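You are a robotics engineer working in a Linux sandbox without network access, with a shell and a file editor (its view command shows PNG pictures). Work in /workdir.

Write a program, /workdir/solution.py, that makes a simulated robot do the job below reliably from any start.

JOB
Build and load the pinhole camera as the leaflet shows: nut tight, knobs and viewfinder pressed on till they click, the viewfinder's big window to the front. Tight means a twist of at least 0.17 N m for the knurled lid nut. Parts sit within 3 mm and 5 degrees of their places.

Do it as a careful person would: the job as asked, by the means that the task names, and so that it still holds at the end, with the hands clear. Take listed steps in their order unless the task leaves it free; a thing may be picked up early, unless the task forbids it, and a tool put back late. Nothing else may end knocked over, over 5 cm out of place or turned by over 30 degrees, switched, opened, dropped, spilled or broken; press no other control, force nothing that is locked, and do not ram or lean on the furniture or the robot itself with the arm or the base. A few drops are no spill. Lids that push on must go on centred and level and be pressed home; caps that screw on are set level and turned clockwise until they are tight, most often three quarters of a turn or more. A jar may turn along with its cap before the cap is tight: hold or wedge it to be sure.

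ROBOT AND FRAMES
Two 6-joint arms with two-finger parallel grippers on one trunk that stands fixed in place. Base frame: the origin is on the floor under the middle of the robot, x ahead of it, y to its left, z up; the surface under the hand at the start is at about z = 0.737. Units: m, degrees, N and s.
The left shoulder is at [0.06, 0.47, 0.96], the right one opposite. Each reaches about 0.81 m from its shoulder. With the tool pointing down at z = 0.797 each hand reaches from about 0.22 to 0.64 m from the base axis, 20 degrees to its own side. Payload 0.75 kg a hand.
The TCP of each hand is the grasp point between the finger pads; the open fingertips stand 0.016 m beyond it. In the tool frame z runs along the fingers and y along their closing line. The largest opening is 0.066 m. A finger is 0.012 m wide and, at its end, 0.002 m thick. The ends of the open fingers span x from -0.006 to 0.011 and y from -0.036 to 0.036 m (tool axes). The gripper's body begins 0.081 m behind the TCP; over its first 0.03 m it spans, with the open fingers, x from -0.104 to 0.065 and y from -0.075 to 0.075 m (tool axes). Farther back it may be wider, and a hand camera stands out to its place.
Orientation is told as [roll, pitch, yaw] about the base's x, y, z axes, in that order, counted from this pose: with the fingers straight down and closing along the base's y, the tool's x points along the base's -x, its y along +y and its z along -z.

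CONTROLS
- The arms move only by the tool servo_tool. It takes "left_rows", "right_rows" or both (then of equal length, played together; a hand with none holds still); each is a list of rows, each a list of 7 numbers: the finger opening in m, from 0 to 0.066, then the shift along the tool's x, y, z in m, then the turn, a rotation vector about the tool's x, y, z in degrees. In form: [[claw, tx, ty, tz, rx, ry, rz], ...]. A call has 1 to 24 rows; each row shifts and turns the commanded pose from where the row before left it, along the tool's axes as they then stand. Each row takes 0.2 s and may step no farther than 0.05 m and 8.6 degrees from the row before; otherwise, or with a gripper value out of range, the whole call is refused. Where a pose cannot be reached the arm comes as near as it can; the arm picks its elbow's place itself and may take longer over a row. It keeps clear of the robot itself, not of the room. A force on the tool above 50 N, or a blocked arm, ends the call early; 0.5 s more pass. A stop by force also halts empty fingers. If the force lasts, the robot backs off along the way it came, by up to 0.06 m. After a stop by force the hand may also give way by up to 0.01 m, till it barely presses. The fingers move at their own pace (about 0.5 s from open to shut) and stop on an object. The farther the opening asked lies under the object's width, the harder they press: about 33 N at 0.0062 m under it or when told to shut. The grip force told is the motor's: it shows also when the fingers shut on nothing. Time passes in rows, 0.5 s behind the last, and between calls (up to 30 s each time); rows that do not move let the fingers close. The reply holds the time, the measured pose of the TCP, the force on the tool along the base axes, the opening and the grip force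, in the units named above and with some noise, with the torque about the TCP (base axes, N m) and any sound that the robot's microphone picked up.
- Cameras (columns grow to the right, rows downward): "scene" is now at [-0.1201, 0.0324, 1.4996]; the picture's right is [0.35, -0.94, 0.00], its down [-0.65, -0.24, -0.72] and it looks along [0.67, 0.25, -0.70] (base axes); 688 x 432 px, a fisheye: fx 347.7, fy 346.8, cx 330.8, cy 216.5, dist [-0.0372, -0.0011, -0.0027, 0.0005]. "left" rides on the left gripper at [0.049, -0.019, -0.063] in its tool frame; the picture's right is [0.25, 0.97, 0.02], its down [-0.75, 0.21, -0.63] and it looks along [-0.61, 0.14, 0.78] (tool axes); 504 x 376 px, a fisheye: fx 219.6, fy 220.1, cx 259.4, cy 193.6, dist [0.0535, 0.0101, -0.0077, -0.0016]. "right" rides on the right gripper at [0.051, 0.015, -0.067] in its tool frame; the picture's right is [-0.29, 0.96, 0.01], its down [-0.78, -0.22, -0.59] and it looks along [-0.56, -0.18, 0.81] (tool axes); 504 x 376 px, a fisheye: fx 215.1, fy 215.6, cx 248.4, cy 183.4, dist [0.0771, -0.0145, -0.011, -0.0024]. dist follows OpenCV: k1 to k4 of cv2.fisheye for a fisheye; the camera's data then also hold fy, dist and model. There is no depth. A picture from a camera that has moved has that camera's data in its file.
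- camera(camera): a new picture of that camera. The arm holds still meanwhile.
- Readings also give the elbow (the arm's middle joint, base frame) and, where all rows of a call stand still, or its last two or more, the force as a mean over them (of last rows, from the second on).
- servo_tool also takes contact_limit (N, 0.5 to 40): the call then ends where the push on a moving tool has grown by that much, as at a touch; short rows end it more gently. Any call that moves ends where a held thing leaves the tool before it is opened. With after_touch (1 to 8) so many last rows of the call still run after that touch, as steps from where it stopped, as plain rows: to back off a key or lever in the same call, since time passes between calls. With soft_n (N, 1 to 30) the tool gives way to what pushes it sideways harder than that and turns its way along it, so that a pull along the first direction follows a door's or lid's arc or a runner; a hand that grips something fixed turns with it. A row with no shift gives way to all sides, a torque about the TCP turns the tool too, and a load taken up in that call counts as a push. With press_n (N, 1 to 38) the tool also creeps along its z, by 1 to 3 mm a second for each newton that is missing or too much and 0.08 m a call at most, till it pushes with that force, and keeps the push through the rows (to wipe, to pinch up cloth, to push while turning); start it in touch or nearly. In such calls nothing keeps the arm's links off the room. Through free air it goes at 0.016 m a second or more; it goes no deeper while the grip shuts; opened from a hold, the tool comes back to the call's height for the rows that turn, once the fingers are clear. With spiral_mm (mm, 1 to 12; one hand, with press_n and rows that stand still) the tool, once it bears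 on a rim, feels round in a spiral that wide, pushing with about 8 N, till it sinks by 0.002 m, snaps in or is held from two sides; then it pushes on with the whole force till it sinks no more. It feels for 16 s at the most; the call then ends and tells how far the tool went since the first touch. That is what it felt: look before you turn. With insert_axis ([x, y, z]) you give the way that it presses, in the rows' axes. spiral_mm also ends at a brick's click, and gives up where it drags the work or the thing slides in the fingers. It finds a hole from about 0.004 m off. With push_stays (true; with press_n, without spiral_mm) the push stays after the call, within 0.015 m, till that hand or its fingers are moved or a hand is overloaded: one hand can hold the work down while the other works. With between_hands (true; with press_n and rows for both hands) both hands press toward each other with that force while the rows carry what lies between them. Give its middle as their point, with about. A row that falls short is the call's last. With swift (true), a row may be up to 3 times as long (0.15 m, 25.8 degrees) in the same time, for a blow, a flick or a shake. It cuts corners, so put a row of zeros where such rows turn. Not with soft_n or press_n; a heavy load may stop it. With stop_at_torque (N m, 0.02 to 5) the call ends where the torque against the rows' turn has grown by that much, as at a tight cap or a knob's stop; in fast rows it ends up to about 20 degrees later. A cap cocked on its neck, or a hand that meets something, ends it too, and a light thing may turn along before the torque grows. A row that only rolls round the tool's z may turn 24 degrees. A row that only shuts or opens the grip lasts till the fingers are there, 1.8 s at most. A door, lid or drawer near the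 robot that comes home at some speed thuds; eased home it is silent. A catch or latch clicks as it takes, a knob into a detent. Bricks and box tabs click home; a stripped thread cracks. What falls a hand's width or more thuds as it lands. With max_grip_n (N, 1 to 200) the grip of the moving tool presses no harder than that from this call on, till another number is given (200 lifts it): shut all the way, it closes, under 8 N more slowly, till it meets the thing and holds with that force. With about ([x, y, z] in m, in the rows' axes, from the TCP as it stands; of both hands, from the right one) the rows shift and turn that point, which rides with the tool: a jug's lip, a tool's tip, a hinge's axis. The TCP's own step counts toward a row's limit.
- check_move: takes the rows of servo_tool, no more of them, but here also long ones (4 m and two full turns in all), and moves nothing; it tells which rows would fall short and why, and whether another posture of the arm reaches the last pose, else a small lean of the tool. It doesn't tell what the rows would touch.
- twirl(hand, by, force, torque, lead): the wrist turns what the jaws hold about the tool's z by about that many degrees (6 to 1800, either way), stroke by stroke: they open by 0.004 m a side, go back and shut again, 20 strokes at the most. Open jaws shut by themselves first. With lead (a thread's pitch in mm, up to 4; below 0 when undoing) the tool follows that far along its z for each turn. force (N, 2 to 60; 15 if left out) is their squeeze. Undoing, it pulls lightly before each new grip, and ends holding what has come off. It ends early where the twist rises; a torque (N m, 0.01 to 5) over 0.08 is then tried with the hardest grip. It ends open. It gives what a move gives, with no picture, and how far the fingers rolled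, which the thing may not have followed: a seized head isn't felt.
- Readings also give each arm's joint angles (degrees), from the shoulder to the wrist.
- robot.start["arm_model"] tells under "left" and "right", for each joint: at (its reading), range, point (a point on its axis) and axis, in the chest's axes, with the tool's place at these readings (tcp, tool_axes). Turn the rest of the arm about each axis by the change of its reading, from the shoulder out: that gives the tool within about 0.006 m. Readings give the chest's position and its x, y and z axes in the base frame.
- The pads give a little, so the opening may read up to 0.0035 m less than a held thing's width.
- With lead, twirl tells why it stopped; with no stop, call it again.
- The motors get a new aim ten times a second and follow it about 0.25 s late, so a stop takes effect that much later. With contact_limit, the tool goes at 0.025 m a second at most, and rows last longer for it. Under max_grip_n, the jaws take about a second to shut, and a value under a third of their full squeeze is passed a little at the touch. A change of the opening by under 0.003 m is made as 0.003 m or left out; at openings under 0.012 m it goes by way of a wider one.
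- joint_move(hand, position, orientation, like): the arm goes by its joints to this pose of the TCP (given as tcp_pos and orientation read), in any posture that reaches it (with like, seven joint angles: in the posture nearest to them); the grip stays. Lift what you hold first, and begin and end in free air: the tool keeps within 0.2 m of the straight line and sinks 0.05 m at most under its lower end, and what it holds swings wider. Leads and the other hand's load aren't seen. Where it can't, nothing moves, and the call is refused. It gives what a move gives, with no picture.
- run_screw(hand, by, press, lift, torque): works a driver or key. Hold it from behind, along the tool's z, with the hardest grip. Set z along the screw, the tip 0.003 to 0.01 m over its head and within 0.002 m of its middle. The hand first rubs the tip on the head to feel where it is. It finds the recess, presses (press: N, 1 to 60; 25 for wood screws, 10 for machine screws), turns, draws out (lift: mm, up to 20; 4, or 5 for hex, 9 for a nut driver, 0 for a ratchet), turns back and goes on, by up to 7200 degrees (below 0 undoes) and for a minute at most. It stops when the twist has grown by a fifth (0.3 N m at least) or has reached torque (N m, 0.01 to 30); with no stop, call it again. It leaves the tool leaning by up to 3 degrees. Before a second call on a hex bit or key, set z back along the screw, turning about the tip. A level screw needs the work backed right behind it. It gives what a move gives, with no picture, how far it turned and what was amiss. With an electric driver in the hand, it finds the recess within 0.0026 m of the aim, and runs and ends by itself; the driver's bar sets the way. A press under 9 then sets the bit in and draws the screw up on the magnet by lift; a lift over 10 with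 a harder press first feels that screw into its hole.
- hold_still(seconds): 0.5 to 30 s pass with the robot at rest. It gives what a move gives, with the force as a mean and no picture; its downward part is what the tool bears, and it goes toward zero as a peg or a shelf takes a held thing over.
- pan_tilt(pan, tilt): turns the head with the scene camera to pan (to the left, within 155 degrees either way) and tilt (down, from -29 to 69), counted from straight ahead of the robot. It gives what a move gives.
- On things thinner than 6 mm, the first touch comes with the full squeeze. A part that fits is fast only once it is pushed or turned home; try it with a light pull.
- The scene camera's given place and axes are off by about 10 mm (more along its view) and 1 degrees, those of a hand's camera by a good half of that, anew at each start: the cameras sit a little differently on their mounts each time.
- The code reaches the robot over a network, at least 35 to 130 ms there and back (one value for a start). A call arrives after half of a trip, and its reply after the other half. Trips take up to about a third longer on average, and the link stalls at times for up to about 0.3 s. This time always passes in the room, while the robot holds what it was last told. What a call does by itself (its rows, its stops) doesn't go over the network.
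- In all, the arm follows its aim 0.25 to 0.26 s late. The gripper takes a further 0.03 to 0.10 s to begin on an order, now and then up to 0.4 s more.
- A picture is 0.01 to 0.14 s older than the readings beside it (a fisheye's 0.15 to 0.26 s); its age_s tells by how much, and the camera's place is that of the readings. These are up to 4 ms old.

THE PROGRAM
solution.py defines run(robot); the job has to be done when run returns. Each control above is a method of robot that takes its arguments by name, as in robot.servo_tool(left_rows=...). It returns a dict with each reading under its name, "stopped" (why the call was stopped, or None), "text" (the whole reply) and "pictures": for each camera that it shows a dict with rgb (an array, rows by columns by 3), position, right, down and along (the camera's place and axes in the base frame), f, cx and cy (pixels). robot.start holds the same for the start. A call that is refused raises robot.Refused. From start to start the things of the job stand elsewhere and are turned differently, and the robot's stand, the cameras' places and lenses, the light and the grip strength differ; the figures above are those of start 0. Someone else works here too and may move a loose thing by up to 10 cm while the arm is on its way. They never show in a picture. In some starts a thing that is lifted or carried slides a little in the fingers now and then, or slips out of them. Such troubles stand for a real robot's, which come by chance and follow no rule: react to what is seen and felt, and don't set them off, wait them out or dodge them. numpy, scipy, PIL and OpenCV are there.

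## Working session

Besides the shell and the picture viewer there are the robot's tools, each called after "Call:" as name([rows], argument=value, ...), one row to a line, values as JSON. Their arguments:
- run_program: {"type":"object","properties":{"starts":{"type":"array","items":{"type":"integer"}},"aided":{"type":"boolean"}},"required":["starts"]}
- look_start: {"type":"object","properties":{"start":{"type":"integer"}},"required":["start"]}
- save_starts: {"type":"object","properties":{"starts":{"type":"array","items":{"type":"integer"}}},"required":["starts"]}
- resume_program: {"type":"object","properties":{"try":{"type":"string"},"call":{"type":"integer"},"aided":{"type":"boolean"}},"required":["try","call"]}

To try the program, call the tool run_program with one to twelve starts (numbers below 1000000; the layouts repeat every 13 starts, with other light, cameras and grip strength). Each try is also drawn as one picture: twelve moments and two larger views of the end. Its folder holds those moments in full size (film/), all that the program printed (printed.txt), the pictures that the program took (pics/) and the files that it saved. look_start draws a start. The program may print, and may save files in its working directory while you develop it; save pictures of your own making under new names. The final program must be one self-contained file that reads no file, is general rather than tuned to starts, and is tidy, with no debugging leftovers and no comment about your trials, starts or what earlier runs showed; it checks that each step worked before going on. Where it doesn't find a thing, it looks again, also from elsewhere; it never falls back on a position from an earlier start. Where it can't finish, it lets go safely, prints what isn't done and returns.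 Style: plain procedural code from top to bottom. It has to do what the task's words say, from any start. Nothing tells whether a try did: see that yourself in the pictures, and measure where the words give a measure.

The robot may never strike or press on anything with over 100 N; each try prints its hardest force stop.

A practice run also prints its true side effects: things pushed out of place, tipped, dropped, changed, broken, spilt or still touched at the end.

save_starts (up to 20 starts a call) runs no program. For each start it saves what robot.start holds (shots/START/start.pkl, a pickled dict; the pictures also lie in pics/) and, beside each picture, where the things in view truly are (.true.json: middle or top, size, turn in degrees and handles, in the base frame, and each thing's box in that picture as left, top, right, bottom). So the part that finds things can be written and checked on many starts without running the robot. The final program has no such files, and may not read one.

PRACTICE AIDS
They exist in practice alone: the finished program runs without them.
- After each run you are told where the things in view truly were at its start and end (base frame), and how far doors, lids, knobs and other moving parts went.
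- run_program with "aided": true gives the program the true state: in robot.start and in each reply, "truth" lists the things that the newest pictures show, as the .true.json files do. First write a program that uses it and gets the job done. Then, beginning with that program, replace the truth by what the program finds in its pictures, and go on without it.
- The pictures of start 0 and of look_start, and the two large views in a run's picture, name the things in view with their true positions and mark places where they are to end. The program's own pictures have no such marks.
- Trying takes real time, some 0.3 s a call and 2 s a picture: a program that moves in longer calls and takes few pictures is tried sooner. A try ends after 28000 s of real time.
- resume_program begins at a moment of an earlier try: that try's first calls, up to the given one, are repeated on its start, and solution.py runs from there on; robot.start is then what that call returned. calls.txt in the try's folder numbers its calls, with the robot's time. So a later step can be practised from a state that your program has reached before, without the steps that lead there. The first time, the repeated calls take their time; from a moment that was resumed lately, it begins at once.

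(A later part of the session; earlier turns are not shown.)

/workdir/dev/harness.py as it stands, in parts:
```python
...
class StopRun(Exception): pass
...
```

```bash
cd /workdir && cat src/e_look.py && cat src/m_main.py
```

```text
# ---------------------------------------------------------------- taking pictures

OPEN = 0.066
FINGER_TIP = np.array([(-1.3, 0, 15.4), (8.5, 0, 15.4), (8.5, 2.0, 15.4), (-1.3, 2.0, 15.4)]) * MM   # y from the pad outwards
FINGER_ROOT = np.array([(-28.4, 7.6, -60), (23.7, 7.6, -60), (23.7, 35.2, -60), (-28.4, 35.2, -60)]) * MM
KNUCKLE = np.array([(-30, 7, -110), (30, 36, -34)]) * MM
FINGER_EDGES = np.array([((-1.9, 0.17, 13.69), (-21.23, 5.58, -40)), ((0.2, 0, 15.45), (7.0, 0, 15.45)),
                         ((8.73, 2.5, 14.29), (15.65, 17.57, -20))]) * MM
WORK_AREA = np.array([(0.24, -0.62), (0.86, 0.62)])


def pixel_grid(image, step=1):
    return np.dstack(np.meshgrid(np.arange(0, image.shape[1], step), np.arange(0, image.shape[0], step)))


def in_work_area(points):
    return np.all((points[..., :2] > WORK_AREA[0]) & (points[..., :2] < WORK_AREA[1]), -1)


def finger_depth(view, mount, width):
    """How far away a hand's fingers are at each pixel (inf beside them), for a camera at a pose in the tool's frame."""
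    ways = rays({**view, "pose": mount}, pixel_grid(view["rgb"], 2) + 0.5).astype(np.float32)
    depth = np.full(ways.shape[:2], np.inf)
    wedge = [(unit(np.cross(FINGER_ROOT[k] - FINGER_ROOT[k - 1], FINGER_TIP[k] - FINGER_ROOT[k])), FINGER_TIP[k]) for k in range(4)]
    wedge += [(Z, FINGER_TIP[0]), (-Z, FINGER_ROOT[0])]
    knuckle = [(sign * axis, corner) for sign, corner in zip((-1, 1), KNUCKLE) for axis in (X, Y, Z)]
    knuckle[-1] = (unit((1, 0, 0.62)), np.array([16, 0, -20]) * MM)
    knuckle.append((unit((-1, 0, 1.1)), np.array([16, 0, -20]) * MM))
    for side in ((1, 1, 1), (1, -1, 1)):
        eye = mount[:3, 3] * side - Y * width / 2
        for faces in (wedge, knuckle):
            near, far = np.full(depth.shape, 6 * MM), np.full(depth.shape, 1.0)
            for normal, point in faces:
                speed = ways @ (normal * side) + 1e-9
                meets = ((point - eye) @ normal + 0.3 * MM) / speed
                near, far = np.where(speed < 0, np.maximum(near, meets), near), np.where(speed > 0, np.minimum(far, meets), far)
            depth = np.where(near < far, np.minimum(near, depth), depth)
    return ndimage.minimum_filter(np.kron(depth, np.ones((2, 2))), 3)[:len(view["rgb"]), :view["rgb"].shape[1]]


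def make_view(job, camera, picture):
    """A picture with its camera's best known pose, in colours relative to the table, and its usable pixels."""
    view = {key: picture[key] for key in ("f", "fy", "cx", "cy", "dist", "rgb")}
    axes = Rotation.from_matrix(np.column_stack([picture["right"], picture["down"], picture["along"]])).as_matrix()
    view.update(camera=camera, table=job["table"], pose=frame(*axes.T, picture["position"]))
    rgb = view["rgb"].astype(np.float32)
    free = np.zeros(rgb.shape[:2], bool)
    free[2:-2, 2:-2] = True
    free &= np.linalg.norm(pixel_grid(rgb) - np.array(rgb.shape[1::-1]) / 2, axis=2) < rgb.shape[1] / 2 - 5
    view["fingers"] = np.full(free.shape, np.inf)
    if camera in HANDS:
        arm = job[camera]
        view.update(q=arm["q"], width=arm["width"])
        if arm["fingers_seen"]:
            view["pose"] = tool_pose(job, camera) @ arm["mount"]
            free &= np.isinf(finger_depth(view, arm["mount"], arm["width"]))
            view["fingers"] = finger_depth(view, inv(tool_pose(job, OTHER[camera])) @ view["pose"], job[OTHER[camera]]["width"])
    table = in_work_area(on_level(view, pixel_grid(rgb, 4), job["table"])) & free[::4, ::4]
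    colours = rgb[::4, ::4][table if table.sum() > 300 else free[::4, ::4]]
    brightness = colours.min(1)
    white = np.median(colours[brightness >= 0.8 * np.percentile(brightness, 93)], 0)
    view.update(image=rgb / np.maximum(white, 10), free=free.astype(np.float32))
    return view


def snap(job, camera):
    return make_view(job, camera, job["robot"].camera(camera=camera)["pictures"][camera])


# ---------------------------------------------------------------- calibration

def fit_fingers(view, mount):
    """The hand camera's pose on the tool, from the outline of the open fingers. Also gives the share found."""
    counts = (40, 8, 40)
    points = np.vstack([np.linspace(a, b, n) for (a, b), n in zip(FINGER_EDGES, counts)]) + Y * view["width"] / 2
    along = np.repeat(unit(FINGER_EDGES[:, 1] - FINGER_EDGES[:, 0]), counts, axis=0)
    inside = np.tile((0, view["width"] / 2 + 6 * MM, -5 * MM), (len(points), 1))
    points, along, inside = (np.vstack([a, a * (1, -1, 1)]) for a in (points, along, inside))
    spread = np.array([8 * MM, 8 * MM, 14 * MM, 0.4 * DEG, 0.4 * DEG, 0.4 * DEG])

    def seen_from(change):
        return {**view, "pose": mount @ moved(np.eye(4), change * spread)}

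    def pixels_and_normals(change):
        trial = seen_from(change)
        pixels = project(trial, points)
        normals = unit(project(trial, points + 1e-4 * along) - pixels)[:, ::-1] * (1, -1)
        return pixels, normals * np.sign(np.sum((pixels - project(trial, inside)) * normals, 1))[:, None]

    results = []
    for guess in np.random.default_rng(0).normal(size=(80, 3)) * np.linspace(0, 1.3, 80)[:, None]:
        change = np.append(guess, np.zeros(3))
        for reach in (40, 25, 12, 6, 3):
            pixels, normals = pixels_and_normals(change)
            place, strength = edge_peaks(view, pixels, normals, np.full((len(points), 3), 1.6), reach)
            pick = np.argmax(strength * np.exp(-(place / reach) ** 2), 1)
            place, strength = (a[np.arange(len(points)), pick] for a in (place, strength))
            goal = pixels + normals * place[:, None]
            change = least_squares(lambda c: np.append(np.sum((project(seen_from(c), points) - goal) * normals, 1) * strength, c / 2),
                                   change, loss="soft_l1", f_scale=reach / 8, max_nfev=10).x
        results.append((float(np.mean((np.abs(place) < 0.7) & (strength > 0.2))), seen_from(change)["pose"]))
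        if results[-1][0] > 0.68:
            break
    return max(results, key=lambda result: result[0])


def note_body(job, view, found):
    """Keep a sighting of the body for the calibration."""
    to_camera = np.kron(np.eye(2), view["pose"][:3, :3].T)
    seen = inv(view["pose"]) @ found["pose"]
    swing = np.eye(6)
    swing[:3, 3:] = np.cross(np.eye(3), seen[:3, 3]).T
    doubt = to_camera @ np.linalg.inv(found["information"] + np.eye(6)) @ to_camera.T
    doubt += swing @ np.diag(np.repeat([0.25 * MM, 0.06 * DEG], 3) ** 2) @ swing.T
    job["sightings"].append({"hand": view["camera"], "q": view["q"], "seen": seen, "scale": job["scale"],
                             "stand": job["stand"], "weights": np.linalg.cholesky(np.linalg.inv(doubt)).T})


def calibrate(job):
    """Fit the joints' offsets, the cameras' mounts, the kit's size and the table's height to all sightings of the body.

    Gives the misfit that is left, in units of the expected noise."""
    stands = sorted({s["stand"] for s in job["sightings"]})
    spread = np.concatenate([np.tile([*np.array([2, 0.6, 0.6, 4, 3, 4]) * DEG, *[0.5 * MM] * 3, *[0.2 * DEG] * 3], 2), [0.06, 0.03]])
    start = []
    for stand in stands:
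        s = [s for s in job["sightings"] if s["stand"] == stand][-1]
        body = tool_pose(job, s["hand"], s["q"]) @ job[s["hand"]]["mount"] @ s["seen"]
        start += [body[0, 3], body[1, 3], heading(body[:, 0])]

    def unpack(x):
        values = x[:26] * spread
        arms = {hand: (v[:6], moved(job[hand]["finger_mount"], v[6:])) for hand, v in zip(HANDS, values[:24].reshape(2, 12))}
        bodies = {stand: shift(v[0], v[1], TABLE + values[25]) @ turn(Z * v[2]) for stand, v in zip(stands, x[26:].reshape(-1, 3))}
        return arms, 1 + values[24], bodies

    def misfit(x):
        arms, scale, bodies = unpack(x)
        out = [x[:26]]
        for s in job["sightings"]:
            offsets, mount = arms[s["hand"]]
            expected = inv(arm_pose(s["hand"], s["q"] + offsets) @ mount) @ bodies[s["stand"]]
            expected[:3, 3] *= s["scale"] / scale
            out.append(s["weights"] @ gap(expected, s["seen"]))
        return np.concatenate(out)

    best = least_squares(misfit, np.concatenate([job["calibration"], start]), loss="soft_l1", f_scale=3, x_scale="jac", max_nfev=30)
    arms, scale, bodies = unpack(best.x)
    for hand in HANDS:
        job[hand]["offsets"], job[hand]["mount"] = arms[hand]
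    job.update(calibration=best.x[:26], table=bodies[stands[-1]][2, 3])
    job["places"]["body"] = bodies[stands[-1]]
    set_scale(job, scale)
    return float(np.sqrt(np.mean(best.fun ** 2)))


def set_scale(job, scale):
    """Make all shapes at the kit's size; the body's includes the parts fitted on its outside."""
    body = SOLIDS["body"] + [(axis, np.add(low, SEATS[name][0]), np.add(high, SEATS[name][0]), paint)
                             for name in job["fitted"] if name not in INSIDE for axis, low, high, paint in SOLIDS[name]]
    job.update(scale=scale, shapes={name: make_shape(solids, scale) for name, solids in {**SOLIDS, "body": body}.items()})
    job["shapes"]["leaflet"] = make_shape(box(-510, 510, -10, 30, -10, 735, "print"), job["leaflet"][3])


# ---------------------------------------------------------------- what the program knows

TABLE = 0.74                    # about the table's height; the calibration finds it
UNKNOWN_HEIGHT = 0.075          # the arms keep this far over the table while they search it


def new_job(robot):
    """Everything that the program knows about the robot and the kit."""
    job = {"robot": robot, "table": TABLE, "leaflet": (0.8, 0, 0, 0.42), "calibration": np.zeros(26), "sightings": [],
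           "unknown_height": UNKNOWN_HEIGHT, "stand": 0, "places": {}, "last_seen": {}, "either_way": set(), "fitted": [],
           "forgotten": [], "not_found": 0, "sounds": "", "dice": np.random.default_rng(0)}
    set_scale(job, 1.0)
    for hand in HANDS:
        job[hand] = {"offsets": np.zeros(6), "mount": np.eye(4), "fingers_seen": False, "claw": OPEN, "holds": None,
                     "lead": -SAG, "play": PLAY, "way": np.zeros(6)}
    take_reading(job, robot.start)
    for hand in HANDS:
        view = make_view(job, hand, robot.start["pictures"][hand])
        mount = fit_fingers(view, inv(read_pose(robot.start, hand)) @ view["pose"])[1]
        job[hand].update(mount=mount, finger_mount=mount, fingers_seen=True)
        find_aim(job, hand)
    return job


# ---------------------------------------------------------------- the job

def choose_work_spot(job):
    """Where to build the camera: between the arms, and off the holders, which have to stay where they are."""
    holders = np.vstack([np.zeros((1, 4))] + [part_skin(job, name, job["places"][name]) for name in NESTS if name in job["places"]])
    for x, y in sorted(np.mgrid[0:0.13:0.02, -0.1:0.11:0.02].reshape(2, -1).T, key=length):
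        job["work_spot"] = shift(0.33 + x, y, job["table"]) @ turn(Z * -75 * DEG)
        if not at_work_spot(job, holders):
            break


def body_is_at(job, pose):
    off = gap(job["places"]["body"], pose)
    return length(off[:2]) < 0.02 and length(off[3:]) < 8 * DEG


def body_goals(job):
    """Where to take the body, best first: to the work spot, near it, or if it has fallen over, with its stud toward an arm."""
    body, spot = job["places"]["body"], job["work_spot"]
    goals = [shift(ahead * X) @ spun(spot, yaw * DEG) for ahead in (0, 0.06, 0.12) for yaw in (0, 45, -45, 180, 135, -135, 90, -90)]
    for hand in () if is_upright(job, "body") else HANDS:
        lying = spun(body, heading(SHOULDER[hand] - spot[:3, 3]) - heading(body[:, 2]))
        goals.append(shift((spot[:3, 3] - apply(lying, job["shapes"]["body"]["middle"])) * (1, 1, 0)) @ lying)
    return [goal for goal in goals if not body_is_at(job, goal) and not crowded(job, "body", goal)]


def bring_body(job):
    """Clear the work spot and stand the body on it, turning it in stages if need be. Gives whether it is there."""
    empty = [hand for hand in HANDS if not job[hand]["holds"]]
    for attempt in range(16):
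        for hand in empty:
            free_hand(job, hand)
        if "body" in missing(job) or attempt and len(missing(job)) > job["not_found"]:
            survey(job)
        if "body" not in job["places"]:
            continue
        choose_work_spot(job)
        in_the_way = [name for name, pose in job["places"].items() if name in SEATS and at_work_spot(job, part_skin(job, name, pose))]
        plans = [(name, plan) for name in in_the_way for plan in [plan_grasp(job, name)] if plan]
        note("bring body", in_the_way, gap(job["places"]["body"], job["work_spot"]) / UNITS)
        if plans:
            move_part(job, *plans[0], plans[0][1]["hand"])
        elif body_is_at(job, job["work_spot"]):
            return True
        elif not move_body(job, body_goals(job)) and not make_room(job, "body") and not is_upright(job, "body"):
            rake(job, "body")
            forget(job, "body")
    return False


def has_body(job):
    """Whether the body is where it is believed to be, or can be found and brought back."""
    return "body" in job["places"] or bring_body(job)


def get_ready(job):
    """Calibrate on the body, find all parts and bring the body between the arms."""
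    for hand in HANDS:
        park(job, hand)
    if not any(spot_body(job, pan) and study_body(job, FIRST_LOOKS) for pan in (0, 12, -12)):
        return False
    survey(job)
    return any(bring_body(job) and study_body(job, CLOSE_LOOKS) for _ in range(3)) and bring_body(job)


def is_upright(job, name):
    up = job["places"][name][2, 2]
    return (abs(up) if name == "nut" else up) > 0.9


def suits(job, hand, name):
    """Whether a part's seat lies about as near to one arm as to the other, or nearer."""
    seat = apply(job["places"]["body"], np.array(SEATS[name][0]) * job["scale"] * MM)
    return length(seat - SHOULDER[hand]) < length(seat - SHOULDER[OTHER[hand]]) + 0.03


def make_room(job, name):
    """Take the nearest loose thing away from a part that lies too cramped to be reached. The body only steps aside for a while."""
    skin = part_skin(job, name, job["places"][name])[:, :3]
    gaps = {other: distance_to(job["shapes"][other], pose, skin).min() + 0.03 * (other == "body")
            for other, pose in job["places"].items() if other in ("body", *SEATS) and other != name and not holder_of(job, other)}
    for other in sorted(gaps, key=gaps.get):
        plan = gaps[other] < 0.1 and plan_grasp(job, other)
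        note("make room", name, other, gaps[other] / MM, bool(plan))
        if plan and other == "body":
            steps = sorted(np.mgrid[0:0.13:0.04, -0.32:0.33:0.04].reshape(2, -1).T, key=length)
            goals = [shift(x, y, 0) @ spun(job["work_spot"], yaw * DEG) for x, y in steps for yaw in (0, 40, -40)]
            goals = [goal for goal in goals if distance_to(job["shapes"]["body"], goal, skin).min() > 0.08 and not crowded(job, "body", goal)]
            move_body(job, [goal for goal in goals if in_work_area(part_skin(job, "body", goal)).all()][:12])
            if "body" in job["places"] and not plan_grasp(job, name) and rake(job, name):
                forget(job, name)
                survey(job)
            return bring_body(job)
        if plan:
            return move_part(job, other, plan, plan["hand"])
    return False


def bring_nearer(job, name):
    """Stand a part where it is easier to take or to see, or rake it that way."""
    plan = not holder_of(job, name) and plan_grasp(job, name)
    if plan:
        fitter = plan["hand"] if is_upright(job, name) else OTHER[plan["hand"]]
        return move_part(job, name, plan, plan["hand"] if suits(job, fitter, name) else OTHER[plan["hand"]])
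    inside = holder_of(job, name) or distance_to(job["shapes"]["body"], job["places"]["body"], job["places"][name][None, :3, 3])[0] < 0
    if not inside and not rake(job, name):
        make_room(job, name)
    return forget(job, name)


def fetch(job, name):
    """Take the next step toward holding a part in a grip that suits its seat."""
    if name == "mask" and sunk_in_body(job, part_skin(job, name, job["places"][name])[:, :3])[0].min() > -6 * MM:
        return fish_out(job, name)
    if name in job["either_way"]:
        check_way_round(job, name)
        return name in job["either_way"] and name in job["places"] and bring_nearer(job, name)
    plan = plan_grasp(job, name, lambda hand, grasp: seating_cost(job, hand, name, grasp))
    if not plan and (holder_of(job, name) or not is_upright(job, name)):
        takes = {hand: top_grasps(job, OTHER[hand], name) for hand in HANDS}
        plan = plan_grasp(job, name, lambda hand, grasp: 0 if plan_meeting(job, hand, name, grasp, takes[hand])[0] < np.inf else np.inf)
    note("fetch", name, plan and (plan["hand"], round(float(plan["cost"]), 2), round(lean_of(job["places"][name] @ plan["pose"]) / DEG)))
    return pick(job, name, plan) if plan else bring_nearer(job, name)


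def assign_knobs(job):
    """The knobs are alike: give one that must be passed across, to turn it over, the seat on the taking hand's side."""
    if all(name in job["places"] for name in ("body", *KNOBS)):
        lying = [name for name in KNOBS if not is_upright(job, name)]
        if len(lying) == 1 and suits(job, nearest_first(job["places"][lying[0]][:3, 3])[0], lying[0]):
            job["places"].update(zip(KNOBS, [job["places"][name] for name in KNOBS[::-1]]))


def seat_part(job, hand):
    """Bring the held part home, or to the other hand if this grip doesn't suit. Gives whether it is home."""
    name = job[hand]["holds"]
    _, seat, drop = best_seating(job, hand, name, grasp_of(job, hand), 5 * DEG)
    note("seat", name, hand, seat is not None, drop)
    if seat is None:
        if not hand_over(job, hand):
            free_hand(job, hand)
        return False
    if not enter(job, hand, seat):
        return False
    park(job, OTHER[hand])
    if name in DROPPED_IN:
        return drop_in(job, hand, seat, drop)
    return press_on(job, hand, seat) if name in PRESSED_ON else lay_on(job, hand, seat)


def fit_part(job, name):
    """Find a part, take it and fit it, going back a step where one fails. Gives whether it is fitted."""
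    assign_knobs(job)
    for _ in range(24):
        if name in job["fitted"] or not has_body(job):
            break
        for hand in HANDS:
            if job[hand]["holds"] and not still_holds(job, hand):
                free_hand(job, hand)
        holding = [hand for hand in HANDS if job[hand]["holds"] == name]
        if not holding and name not in job["places"]:
            survey(job)
        elif not holding:
            fetch(job, name)
        elif seat_part(job, holding[0]) and has_body(job):
            count_as_fitted(job, name)
            update_place(job, [snap(job, holding[0])], "body")
    note("FITTED" * (name in job["fitted"]), name, rel_truth(job, name))
    return name in job["fitted"]


def run(robot):
    job = new_job(robot)
    to_do = [f"fit the {name}" for name in SEATS]
    to_do.insert(to_do.index("fit the nut") + 1, "tighten the nut")
    try:
        for name in SEATS if get_ready(job) else ():
            if not fit_part(job, name):
                break
            to_do.remove(f"fit the {name}")
            if name == "nut":
                if not any(has_body(job) and tighten_nut(job, attempt) for attempt in range(4)):
                    break
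                to_do.remove("tighten the nut")
    except robot.Refused as refusal:
        print("The robot refused a move:", refusal)
    for hand in HANDS:
        free_hand(job, hand)
        lay_down(job, hand)
    for hand in HANDS * 2:
        park(job, hand)
    print("Not done: " + ", ".join(to_do) + "." if to_do else "The camera is built and loaded.")
```

```bash
cd /workdir && cat build.py && cat dev/tile.py && cat n && cat dev/harness.py | head -150
```

```text
import sys,glob
src=''.join(open(f).read().rstrip('\n')+'\n\n\n' for f in sorted(glob.glob('/workdir/src/*.py')))
if len(sys.argv)>1:
    src=src.replace('def run(robot)','def main(robot)')+open('/workdir/dev/harness.py').read()
    for f in sys.argv[1:]:
        if f!='dev': src+=open(f).read()
else:
    import re
    src='\n'.join(l for l in src.split('\n') if not re.match(r'\s*note\(',l)).rstrip('\n')+'\n'
compile(src,'solution.py','exec')
open('/workdir/solution.py','w').write(src);print(src.count('\n'),'lines')
import cv2,sys,numpy as np
def tile(ims,n=3,out='/tmp/a.png',s=1):
    ims=[cv2.resize(i,None,fx=s,fy=s,interpolation=cv2.INTER_CUBIC if s>1 else cv2.INTER_AREA) if s!=1 else i for i in ims]
    H=max(i.shape[0] for i in ims);W=max(i.shape[1] for i in ims)
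    n=min(n,len(ims))
    o=np.zeros((H*((len(ims)+n-1)//n),W*n,3),np.uint8)
    for k,i in enumerate(ims):
        if i.ndim==2:i=cv2.cvtColor(i,cv2.COLOR_GRAY2BGR)
        o[k//n*H:k//n*H+i.shape[0],k%n*W:k%n*W+i.shape[1]]=i
    cv2.imwrite(out,o)
if __name__=='__main__':
    n=int(sys.argv[1]);s=float(sys.argv[2])
    ims=[]
    for f in sys.argv[3:]:
        i=cv2.imread(f);cv2.putText(i,f.split('/')[-1][:-4],(3,12),0,0.45,(0,255,0),1);ims.append(i)
    tile(ims,n,s=s)
#!/usr/bin/env python3
# ./n 019_5 [from [to [exclude-regex]]]
import sys,glob,re
d=sorted(glob.glob('/workdir/runs/'+sys.argv[1].replace('_','_start')))[-1]
A=sys.argv[2:]+[None]*3
def f(m):
    return '['+' '.join(('%.1f'%float(x)).replace('-0.0','0').replace('.0','') if re.match(r'^-?[\d.]+(e-?\d+)?$',x) else x for x in m.group(1).replace(',',' ').split())+']'
for l in open(d+'/notes.txt').read().split('\n'):
    k=l.split(' ')[0]
    if not k.isdigit() or "'taken'" in l or re.search(r"{'stops so far': '[^']*'}",l) or not int(A[0] or 0)<=int(k)<=int(A[1] or 1e9) or (A[2] and re.search(A[2],l)): continue
    print(re.sub(' +',' ',re.sub(r'\[([^\[\]]*)\]',f,l)))
if not A[1]: print(open(d+'/printed.txt').read(),end='')

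# ================= dev harness
import pickle, time, traceback, copy
np.set_printoptions(suppress=True, linewidth=200, precision=2)
UNITS = np.repeat([MM, DEG], 3)
NAMES = {'pinhole camera body': 'body', 'film roll': 'film', 'empty spool': 'spool', 'frame mask': 'mask', 'pinhole plate': 'plate',
         'shutter slide': 'shutter', 'camera lid': 'lid', 'knurled lid nut': 'nut', 'winding knob': 'knob', 'viewfinder': 'finder',
         'slide holder': 'slide holder', 'knob holder': 'knob holder', 'camera leaflet': 'leaflet'}
DEV = {'n': 0, 'views': [], 'calls': [], 'truth': {}, 'notes': [], 'tag': None, 'states': {}}

class Spy:
    def __init__(s, robot):
        s.r = robot; s.start = robot.start; s.Refused = robot.Refused; s.see(robot.start)
    def see(s, r):
        DEV['last_truth'] = r.get('truth')
        for t in r.get('truth') or []:
            n = NAMES.get(t['name'], t['name'])
            if n == 'knob':
                d = {k: length(np.array(DEV['truth'][k]['centre']) - t['centre']) if k in DEV['truth'] else 0.02 for k in ('knob', 'second knob')}
                n = min(d, key=d.get)
            DEV['truth'][n] = t
    def __getattr__(s, name):
        def call(**kw):
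            drop = False
            if name == 'servo_tool' and DEV.get('armed'):
                key = [k for k in kw if 'rows' in k][0]; rows = kw[key]; cum = np.cumsum([length(np.array(x[1:4])) for x in rows])
                if rows[0][0] == 0 and cum[-1] > 0.1:
                    k = min(15, int(np.searchsorted(cum, RNG.uniform(0.02, 0.17))))
                    kw = {key: rows[:k + 1] + [[min(0.066, DEV['armed'][1] + 0.014)] + [0] * 6] * 4 + [[0] * 7] * 4}; drop = True
            r = getattr(s.r, name)(**kw); DEV['n'] += 1; s.see(r)
            if drop:
                note('INJECTED', DEV['armed'][0], k); r = dict(r, stopped='injected'); DEV['dropped'].append(DEV.pop('armed')[0])
            DEV['calls'].append((DEV['n'], name, kw, {k: v for k, v in r.items() if k != 'pictures'}))
            odd = {k: v for k, v in r.items() if k not in s.start and 'mean force' not in k and 'joints allow' not in k and k not in ('truth', 'taken', 'stops so far')}
            if odd: note('  REPLY', name, str(odd)[:400])
            return r
        return call

def note(*a):
    DEV['notes'].append('%d %s' % (DEV['n'], ' '.join(('%.3g' % x if isinstance(x, float) else str(x)) for x in a)))
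    with open('notes.txt', 'a') as f: f.write(DEV['notes'][-1] + '\n')
    if a[0] == '  closed' and INJECT:
        DEV['armed'] = (a[1], a[3] * MM) if a[1] not in DEV['dropped'] and a[1] == DEV.get('part', 'body') and a[1] in INJECT else None
    if a[0] == 'survey' and DEV['dropped'] and DEV['last_truth'] is not None:
        n = DEV['dropped'][-1]; note('  lies', [(k, t['centre'], t['tilt']) for k, t in DEV['truth'].items() if k.endswith(n.split()[-1])])
    DEV['surveys'] = 0 if a[0] == 'FITTED' else DEV.get('surveys', 0) + (a[0] == 'survey')
    DEV['tries'] = 0 if a[0] == 'FITTED' else DEV.get('tries', 0) + (a[0] in ('fetch', 'seat', 'move', 'bring body'))
    if a[0] != 'cpu' and (DEV['surveys'] > MOST_SURVEYS or DEV['tries'] > MOST_TRIES): raise StopRun()

RNG = np.random.default_rng()
INJECT = []
DEV['dropped'] = []
_fit_part, _tighten_nut = fit_part, tighten_nut
def fit_part(job, name):
    DEV.update(part=name, surveys=0, tries=0)
    try:
        return _fit_part(job, name)
    except StopRun:
        if not INJECT or name == 'lid': raise
        DEV.update(surveys=0, tries=0); note('SKIPPED', name)
        for h in HANDS: free_hand(job, h)
        return True
def tighten_nut(job, attempt):
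    return bool(INJECT) or _tighten_nut(job, attempt)
MOST_SURVEYS = 4
MOST_TRIES = 12
class StopRun(Exception): pass
def light(job):
    return copy.deepcopy({k: v for k, v in job.items() if k not in ('robot', 'shapes', 'reading', 'views', 'overview', 'sightings')})

_make_view = make_view
def make_view(job, camera, picture):
    v = _make_view(job, camera, picture); v['n'] = DEV['n']
    st = light(job); st['sightings'] = list(job['sightings'])
    DEV['views'].append({'n': DEV['n'], 'camera': camera, 'tag': DEV['tag'], 'picture': {k: x for k, x in picture.items() if k != 'rgb'}, 'job': st, 'truth': DEV['last_truth']})
    return v

def true_pose(job, name, t=None):
    t = t or DEV['truth'][name]
    return shift(t['centre']) @ turn(Z * t['yaw'] * DEG) @ turn(X * (np.pi if t['tilt'] > 150 else 0)) @ shift(-job['shapes'][name]['middle'])

def rel_truth(job, name):
    if not DEV['last_truth']: return ''
    b = DEV['truth']['body']
    B = shift(b['centre']) @ turn(Z * b['yaw'] * DEG) @ shift(np.array([0, 4, -45.5]) * MM * job['scale'])
    want = np.array(SEATS[name][0]) * MM * job['scale'] + job['shapes'][name]['middle']
    ts = [t for t in DEV['last_truth'] if NAMES.get(t['name']) == name.replace('second ', '')]
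    if not ts: return 'unseen'
    t = min(ts, key=lambda t: length(apply(inv(B), t['centre']) - want))
    return 'TRUE off %s yaw %d tilt %d' % ((apply(inv(B), t['centre']) - want) / MM, (t['yaw'] - b['yaw'] + 180) % 360 - 180, t['tilt'])

def against_truth(job):
    out = []
    for n, P in job['places'].items():
        ts = [t for k, t in DEV['truth'].items() if k.replace('second ', '') == n.replace('second ', '') and n != 'leaflet']
        if not ts: continue
        c = apply(P, job['shapes'][n]['middle']); t = min(ts, key=lambda t: length(c - t['centre']))
        yaw = 0 if n in ROUND else wrap(heading(P[:, 0]) - t['yaw'] * DEG) / DEG
        if n in ('mask', 'plate') or n in NESTS: yaw = (yaw + 90) % 180 - 90
        if length(c - t['centre']) > .012 or abs(yaw) > 6: out.append('WRONG %s %d mm %d deg' % (n, length(c - t['centre']) / MM, yaw))
    return out

def run(robot):
    t0 = time.process_time()
    try:
        main(Spy(robot))
    except StopRun:
        pass
    except Exception:
        note('CRASH', ' | '.join(l.strip() for l in traceback.format_exc().split('\n') if '^^' not in l)[-700:])
    note('cpu', time.process_time() - t0)
    pickle.dump(DEV, open('dev.pkl', 'wb'))
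```

```bash
cd /workdir && ls runs/050_start130/pics | head -130 | tr '\n' ' '; cat runs/050_start130/pics/$(ls runs/050_start130/pics | grep json | sed -n 30p); cd runs/050_start130/pics; python3 /workdir/dev/tile.py 5 0.55 $(ls *.png | sort -n | sed -n 22,51p)
```

```text
000_left.json 000_left.png 000_right.json 000_right.png 000_scene.json 000_scene.png 007_scene.json 007_scene.png 010_left.json 010_left.png 013_left.json 013_left.png 015_left.json 015_left.png 018_left.json 018_left.png 021_left.json 021_left.png 023_left.json 023_left.png 027_right.json 027_right.png 030_right.json 030_right.png 033_right.json 033_right.png 037_right.json 037_right.png 040_right.json 040_right.png 043_right.json 043_right.png 046_right.json 046_right.png 048_right.json 048_right.png 052_right.json 052_right.png 054_right.json 054_right.png 058_left.json 058_left.png 061_left.json 061_left.png 063_left.json 063_left.png 066_left.json 066_left.png 070_right.json 070_right.png 072_right.json 072_right.png 076_left.json 076_left.png 079_left.json 079_left.png 081_left.json 081_left.png 084_left.json 084_left.png 086_left.json 086_left.png 090_right.json 090_right.png 093_right.json 093_right.png 097_left.json 097_left.png 1002_left.json 1002_left.png 1005_left.json 1005_left.png 100_left.json 100_left.png 1010_right.json 1010_right.png 1012_right.json 1012_right.png 1014_right.json 1014_right.png 1016_right.json 1016_right.png 1018_right.json 1018_right.png 1020_right.json 1020_right.png 1023_left.json 1023_left.png 1025_left.json 1025_left.png 1028_left.json 1028_left.png 1030_left.json 1030_left.png 1032_left.json 1032_left.png 1036_right.json 1036_right.png 1039_right.json 1039_right.png 1041_right.json 1041_right.png 1043_right.json 1043_right.png 1046_left.json 1046_left.png 1050_left.json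 1050_left.png 1053_right.json 1053_right.png 1056_right.json 1056_right.png 1058_right.json 1058_right.png 105_right.json 105_right.png 1060_right.json 1060_right.png 1063_left.json 1063_left.png 1066_left.json 1066_left.png 1068_left.json 1068_left.png 1071_left.json 1071_left.png 1073_left.json 1073_left.png 1076_left.json 1076_left.png {"position": [0.5678, 0.4142, 0.9484], "right": [0.8154, -0.522, 0.2504], "down": [-0.5524, -0.5726, 0.6057], "along": [-0.1728, -0.6323, -0.7553], "f": 207.0, "cx": 255.7, "cy": 187.7, "fy": 207.5, "dist": [0.0858, 0.0022, -0.0078, -0.0012], "model": "fisheye", "age_s": 0.184}
```

View /tmp/a.png

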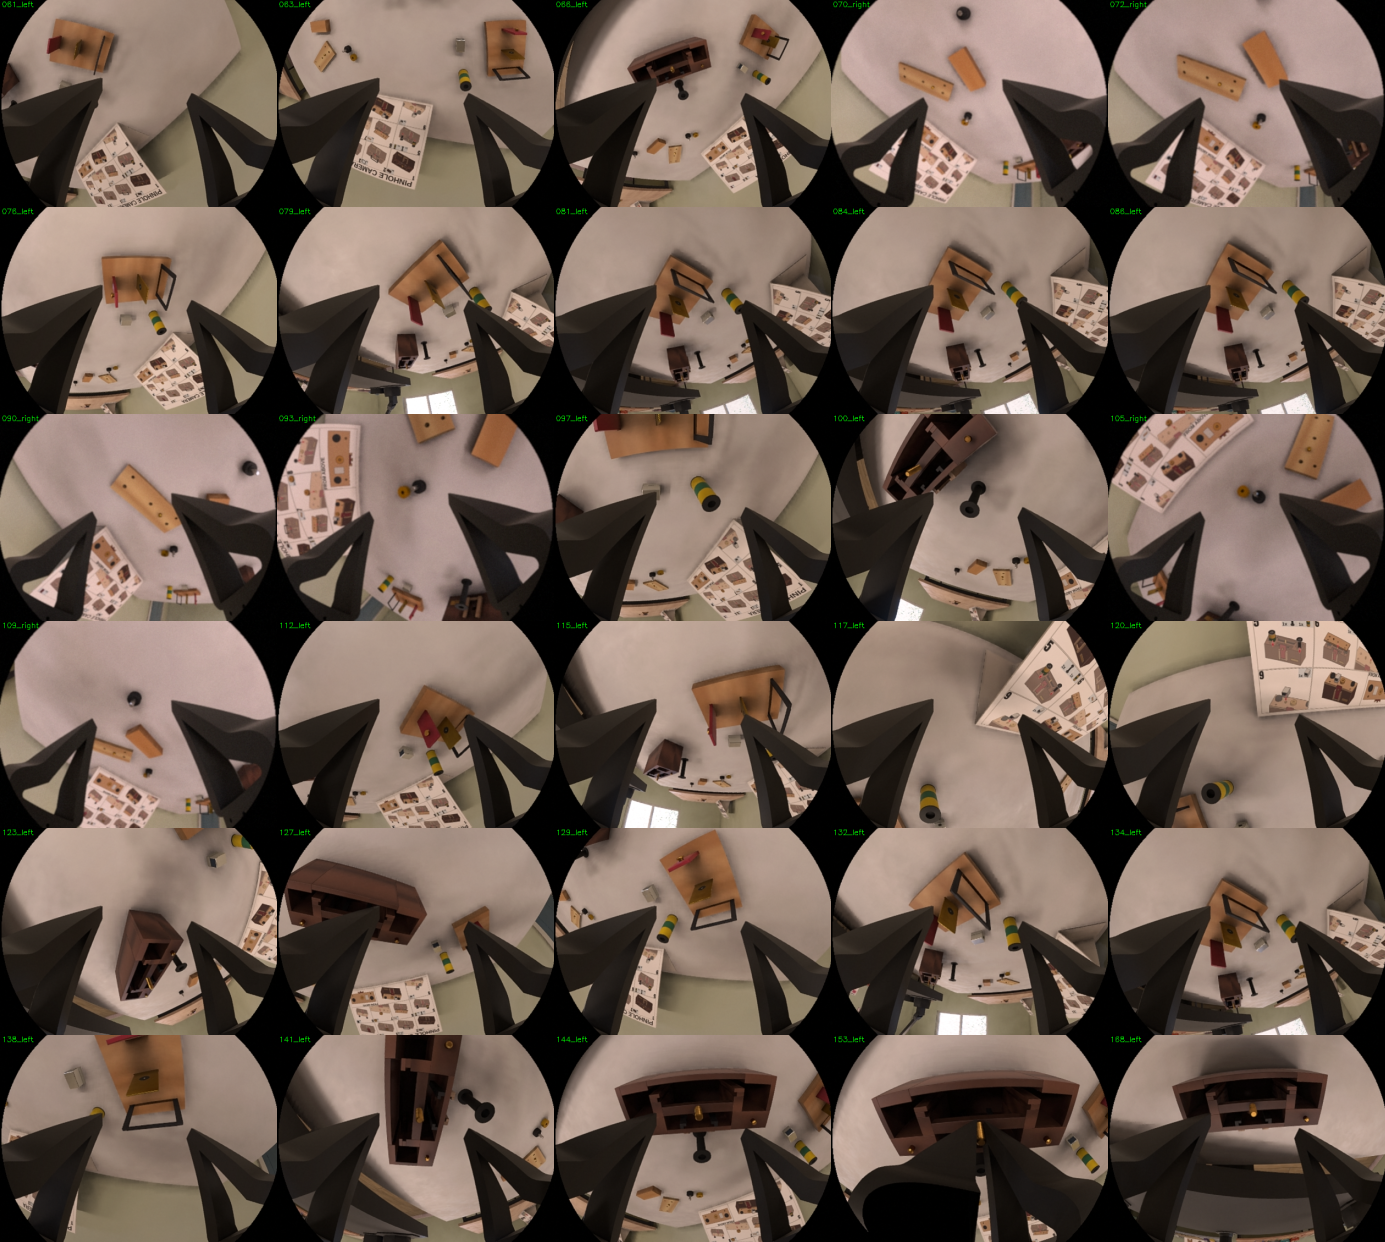

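```bash
cd /workdir && cat > /tmp/stop.py <<'E'
MOST_SURVEYS = 3
_fp2 = fit_part
def fit_part(job, name):
    if name == 'shutter': raise StopRun()
    return _fp2(job, name)
E
python3 build.py /tmp/stop.py; cat dev/holders.py | head -60; cat dev/v.py | head -60
```

```text
3049 lines
import pickle,glob,sys
import numpy as np
for d in sorted(sum([glob.glob('/workdir/runs/%s_*'%r) for r in sys.argv[1:]],[])):
    D=pickle.load(open(d+'/dev.pkl','rb'));last={};out=[]
    for k,_,_,r in D['calls']:
        for t in r.get('truth') or []:
            if 'holder' in t['name'] or 'leaflet' in t['name']:
                c=np.array(t['centre']);p=last.setdefault(t['name'],(k,c,t['yaw']))
                if np.abs(c-p[1]).max()>.0025: out.append('%s %d-%d %s'%(t['name'][:8],p[0],k,((c-p[1])*1000).round().astype(int)));last[t['name']]=(k,c,t['yaw'])
                else: last[t['name']]=(k,)+p[1:]
    if out:print(d[-11:],'; '.join(out))
import sys,pickle,time;sys.path.insert(0,'/workdir/dev')
exec(open('/workdir/dev/base0.py').read())
for f in ('a_geom','b_shapes','c_vision'): exec(open(f'/workdir/src/{f}.py').read())
from tile import tile
np.set_printoptions(suppress=True,linewidth=200,precision=3)
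def mkview(c):
    v={k:c[k] for k in('f','fy','cx','cy','dist','rgb')}
    R=Rotation.from_matrix(np.column_stack([c['right'],c['down'],c['along']])).as_matrix()
    v['pose']=frame(*R.T,c['position'])
    im=c['rgb'].astype(np.float32);h,w=im.shape[:2]
    g=np.dstack(np.meshgrid(np.arange(w),np.arange(h)))
    P=on_level(v,g,.74);ok=(P[...,0]>.28)&(P[...,0]<.75)&(abs(P[...,1])<.55)
    px=im[ok] if ok.sum()>500 else im.reshape(-1,3);b=px.min(1);white=np.median(px[b>0.8*np.percentile(b,90)],0)
    v['image']=im/white;v['white']=white
    fr=(np.hypot(g[...,0]-v['cx'],g[...,1]-v['cy'])<(243 if w<600 else 340)).astype(np.float32);fr[:2]=fr[-2:]=0;fr[:,:2]=fr[:,-2:]=0
    v['free']=fr
    return v
def draw(v,placed,s=3,pad=15,gam=.6,flip=True,box=None):
    im=(255*(v['rgb'][...,::-1]/255.)**gam).astype(np.uint8);U=[]
    im=cv2.resize(im,None,fx=s,fy=s,interpolation=cv2.INTER_CUBIC)
    for k,(sh,T) in enumerate(placed):
        p,n,st=outline(v,sh,T,[o for j,o in enumerate(placed) if j!=k]);u=project(v,apply(T,p));U.append(u)
        for a in u: cv2.circle(im,tuple(np.round(((a+.5)*s-.5)*16).astype(int)),10,[(0,255,0),(255,0,255),(255,255,0),(0,0,255)][k%4],-1,cv2.LINE_AA,4)
    if box is not None: a,b=np.array(box[:2])*s,np.array(box[2:])*s;im=im[a[1]:b[1],a[0]:b[0]]
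    elif pad is not None and len(U[0]):
        a=np.maximum((U[0].min(0)-pad)*s,0).astype(int);b=((U[0].max(0)+pad)*s).astype(int);im=im[a[1]:b[1],a[0]:b[0]]
    return np.ascontiguousarray(im[::-1,::-1] if flip and v['rgb'].shape[1]<600 else im)
def tpose(r,h): p,R=pose(r,h);return frame(*R.T,p)
def loadrun(d):
    L=pickle.load(open(d+'/log.pkl','rb'));V=[]
    for t,r in L:
        if t[0]=='cam':
            v=mkview(r['pictures'][t[1]]);v['cam']=t[1];v['r']=t[2];v['truth']=r.get('truth');V.append(v)
    return L,V
F6=np.diag([.02]*3+[.1]*3)
def bodypose(t,s=None):
    s=s or t['size'][0]/.15
    return shift(t['centre'][0],t['centre'][1],t['centre'][2]-.0455*s)@turn(Z*t['yaw']*DEG)@shift(0,.004*s,0)
def search(v,sh,T,n=12,sig=.012,good=.7,F=F6,others=()):
    rng=np.random.default_rng(0);best=None
    for k in range(n):
        T0=moved(T,np.r_[rng.normal(0,sig,3),0,0,0]*(k>0))
        f=fit_edges(v,sh,T0,F,others,reaches=(24,16,10,5,3,2))
        if best is None or f['share']>best['share']:best=f
        if f['share']>good:break
    return best
def qfine(r,h):
    q0=qread(r,h);pm,Rm=pose(r,h);el=np.array(r[h+'_elbow']);off=np.array(r['chest position'])-[0,0,.96];A=np.array(r['chest axes']).T
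    ch=lambda p:A@(p-[0,0,.96])+[0,0,.96]+off
    def f(q):
        p,R=fk(h,q);e=SH(h)+Rz(SG[h]*q[0])@Ry(q[1])@[.05955,0,.3]
        return np.r_[(q-q0)/DEG/.03,(ch(p)-pm)/5e-5,Rot.from_matrix(A@R@Rm.T).as_rotvec()/DEG/.03,(ch(e)-el)/5e-5]
    s=least_squares(f,q0);return s.x,s.fun
def refine(build,p0,obs,sig=1.0,rounds=(3,2,2),fixed=(),F=None):
    """build(dict)->solids; obs: list of [view,pose,scale(,others)]"""
    names=[k for k in p0 if k not in fixed];p=dict(p0);F=F6 if F is None else F
    for reach in rounds:
        H=np.eye(len(names))/sig**2;b=np.array([(p0[k]-p[k])/sig**2 for k in names]);sh_=[]
        for o in obs:
            v,T,s=o[:3];oth=o[3] if len(o)>3 else ();sh=make_shape(build(p),s);f=fit_edges([v],sh,T,F,oth,reaches=(reach,));o[1]=T=f['pose'];sh_.append(f['share'])
```

Call:
run_program(starts=[130], aided=true)

```text
start 130: the program ran to its end; ended at 1849 s after 596 calls; force stops 0; side effects: none; picture: runs/051_start130/film.png
truly, at the start (base frame, m): pinhole camera body middle [0.385, 0.053, 0.786], turned 62.0 degrees; film roll middle [0.633, 0.232, 0.77], turned 52.0 degrees; empty spool middle [0.454, 0.02, 0.77], turned 8.0 degrees; frame mask middle [0.57, 0.324, 0.775], turned 119.0 degrees; pinhole plate middle [0.53, 0.303, 0.775], turned -61.0 degrees; shutter slide middle [0.485, 0.278, 0.778], turned -63.0 degrees; camera lid middle [0.697, -0.274, 0.745], turned -51.0 degrees; knurled lid nut middle [0.667, -0.105, 0.743], turned 87.0 degrees; winding knob middle [0.643, -0.127, 0.752], turned -46.0 degrees; winding knob middle [0.521, -0.347, 0.752], turned -68.0 degrees; viewfinder middle [0.562, 0.194, 0.748], turned -72.0 degrees; knob holder middle [0.569, -0.25, 0.747], turned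 91.0 degrees; slide holder middle [0.529, 0.302, 0.746], turned -61.0 degrees
truly, at the end (base frame, m): pinhole camera body middle [0.327, 0.003, 0.786], turned -74.0 degrees; film roll middle [0.633, 0.232, 0.77], turned 52.0 degrees; empty spool middle [0.454, 0.02, 0.77], turned 8.0 degrees; frame mask middle [0.341, 0.007, 0.778], turned 106.0 degrees; pinhole plate middle [0.532, 0.303, 0.775], turned -61.0 degrees; shutter slide middle [0.49, 0.28, 0.778], turned -61.0 degrees; camera lid middle [0.697, -0.274, 0.745], turned -51.0 degrees; winding knob middle [0.521, -0.347, 0.752], turned -68.0 degrees; viewfinder middle [0.562, 0.194, 0.748], turned -72.0 degrees; slide holder middle [0.531, 0.302, 0.746], turned -61.0 degrees
Searching for the parts.
Searching for the plate, the shutter.
Searching for the plate, the shutter.
Searching for the plate, the shutter.
Searching for the plate, the shutter.
```

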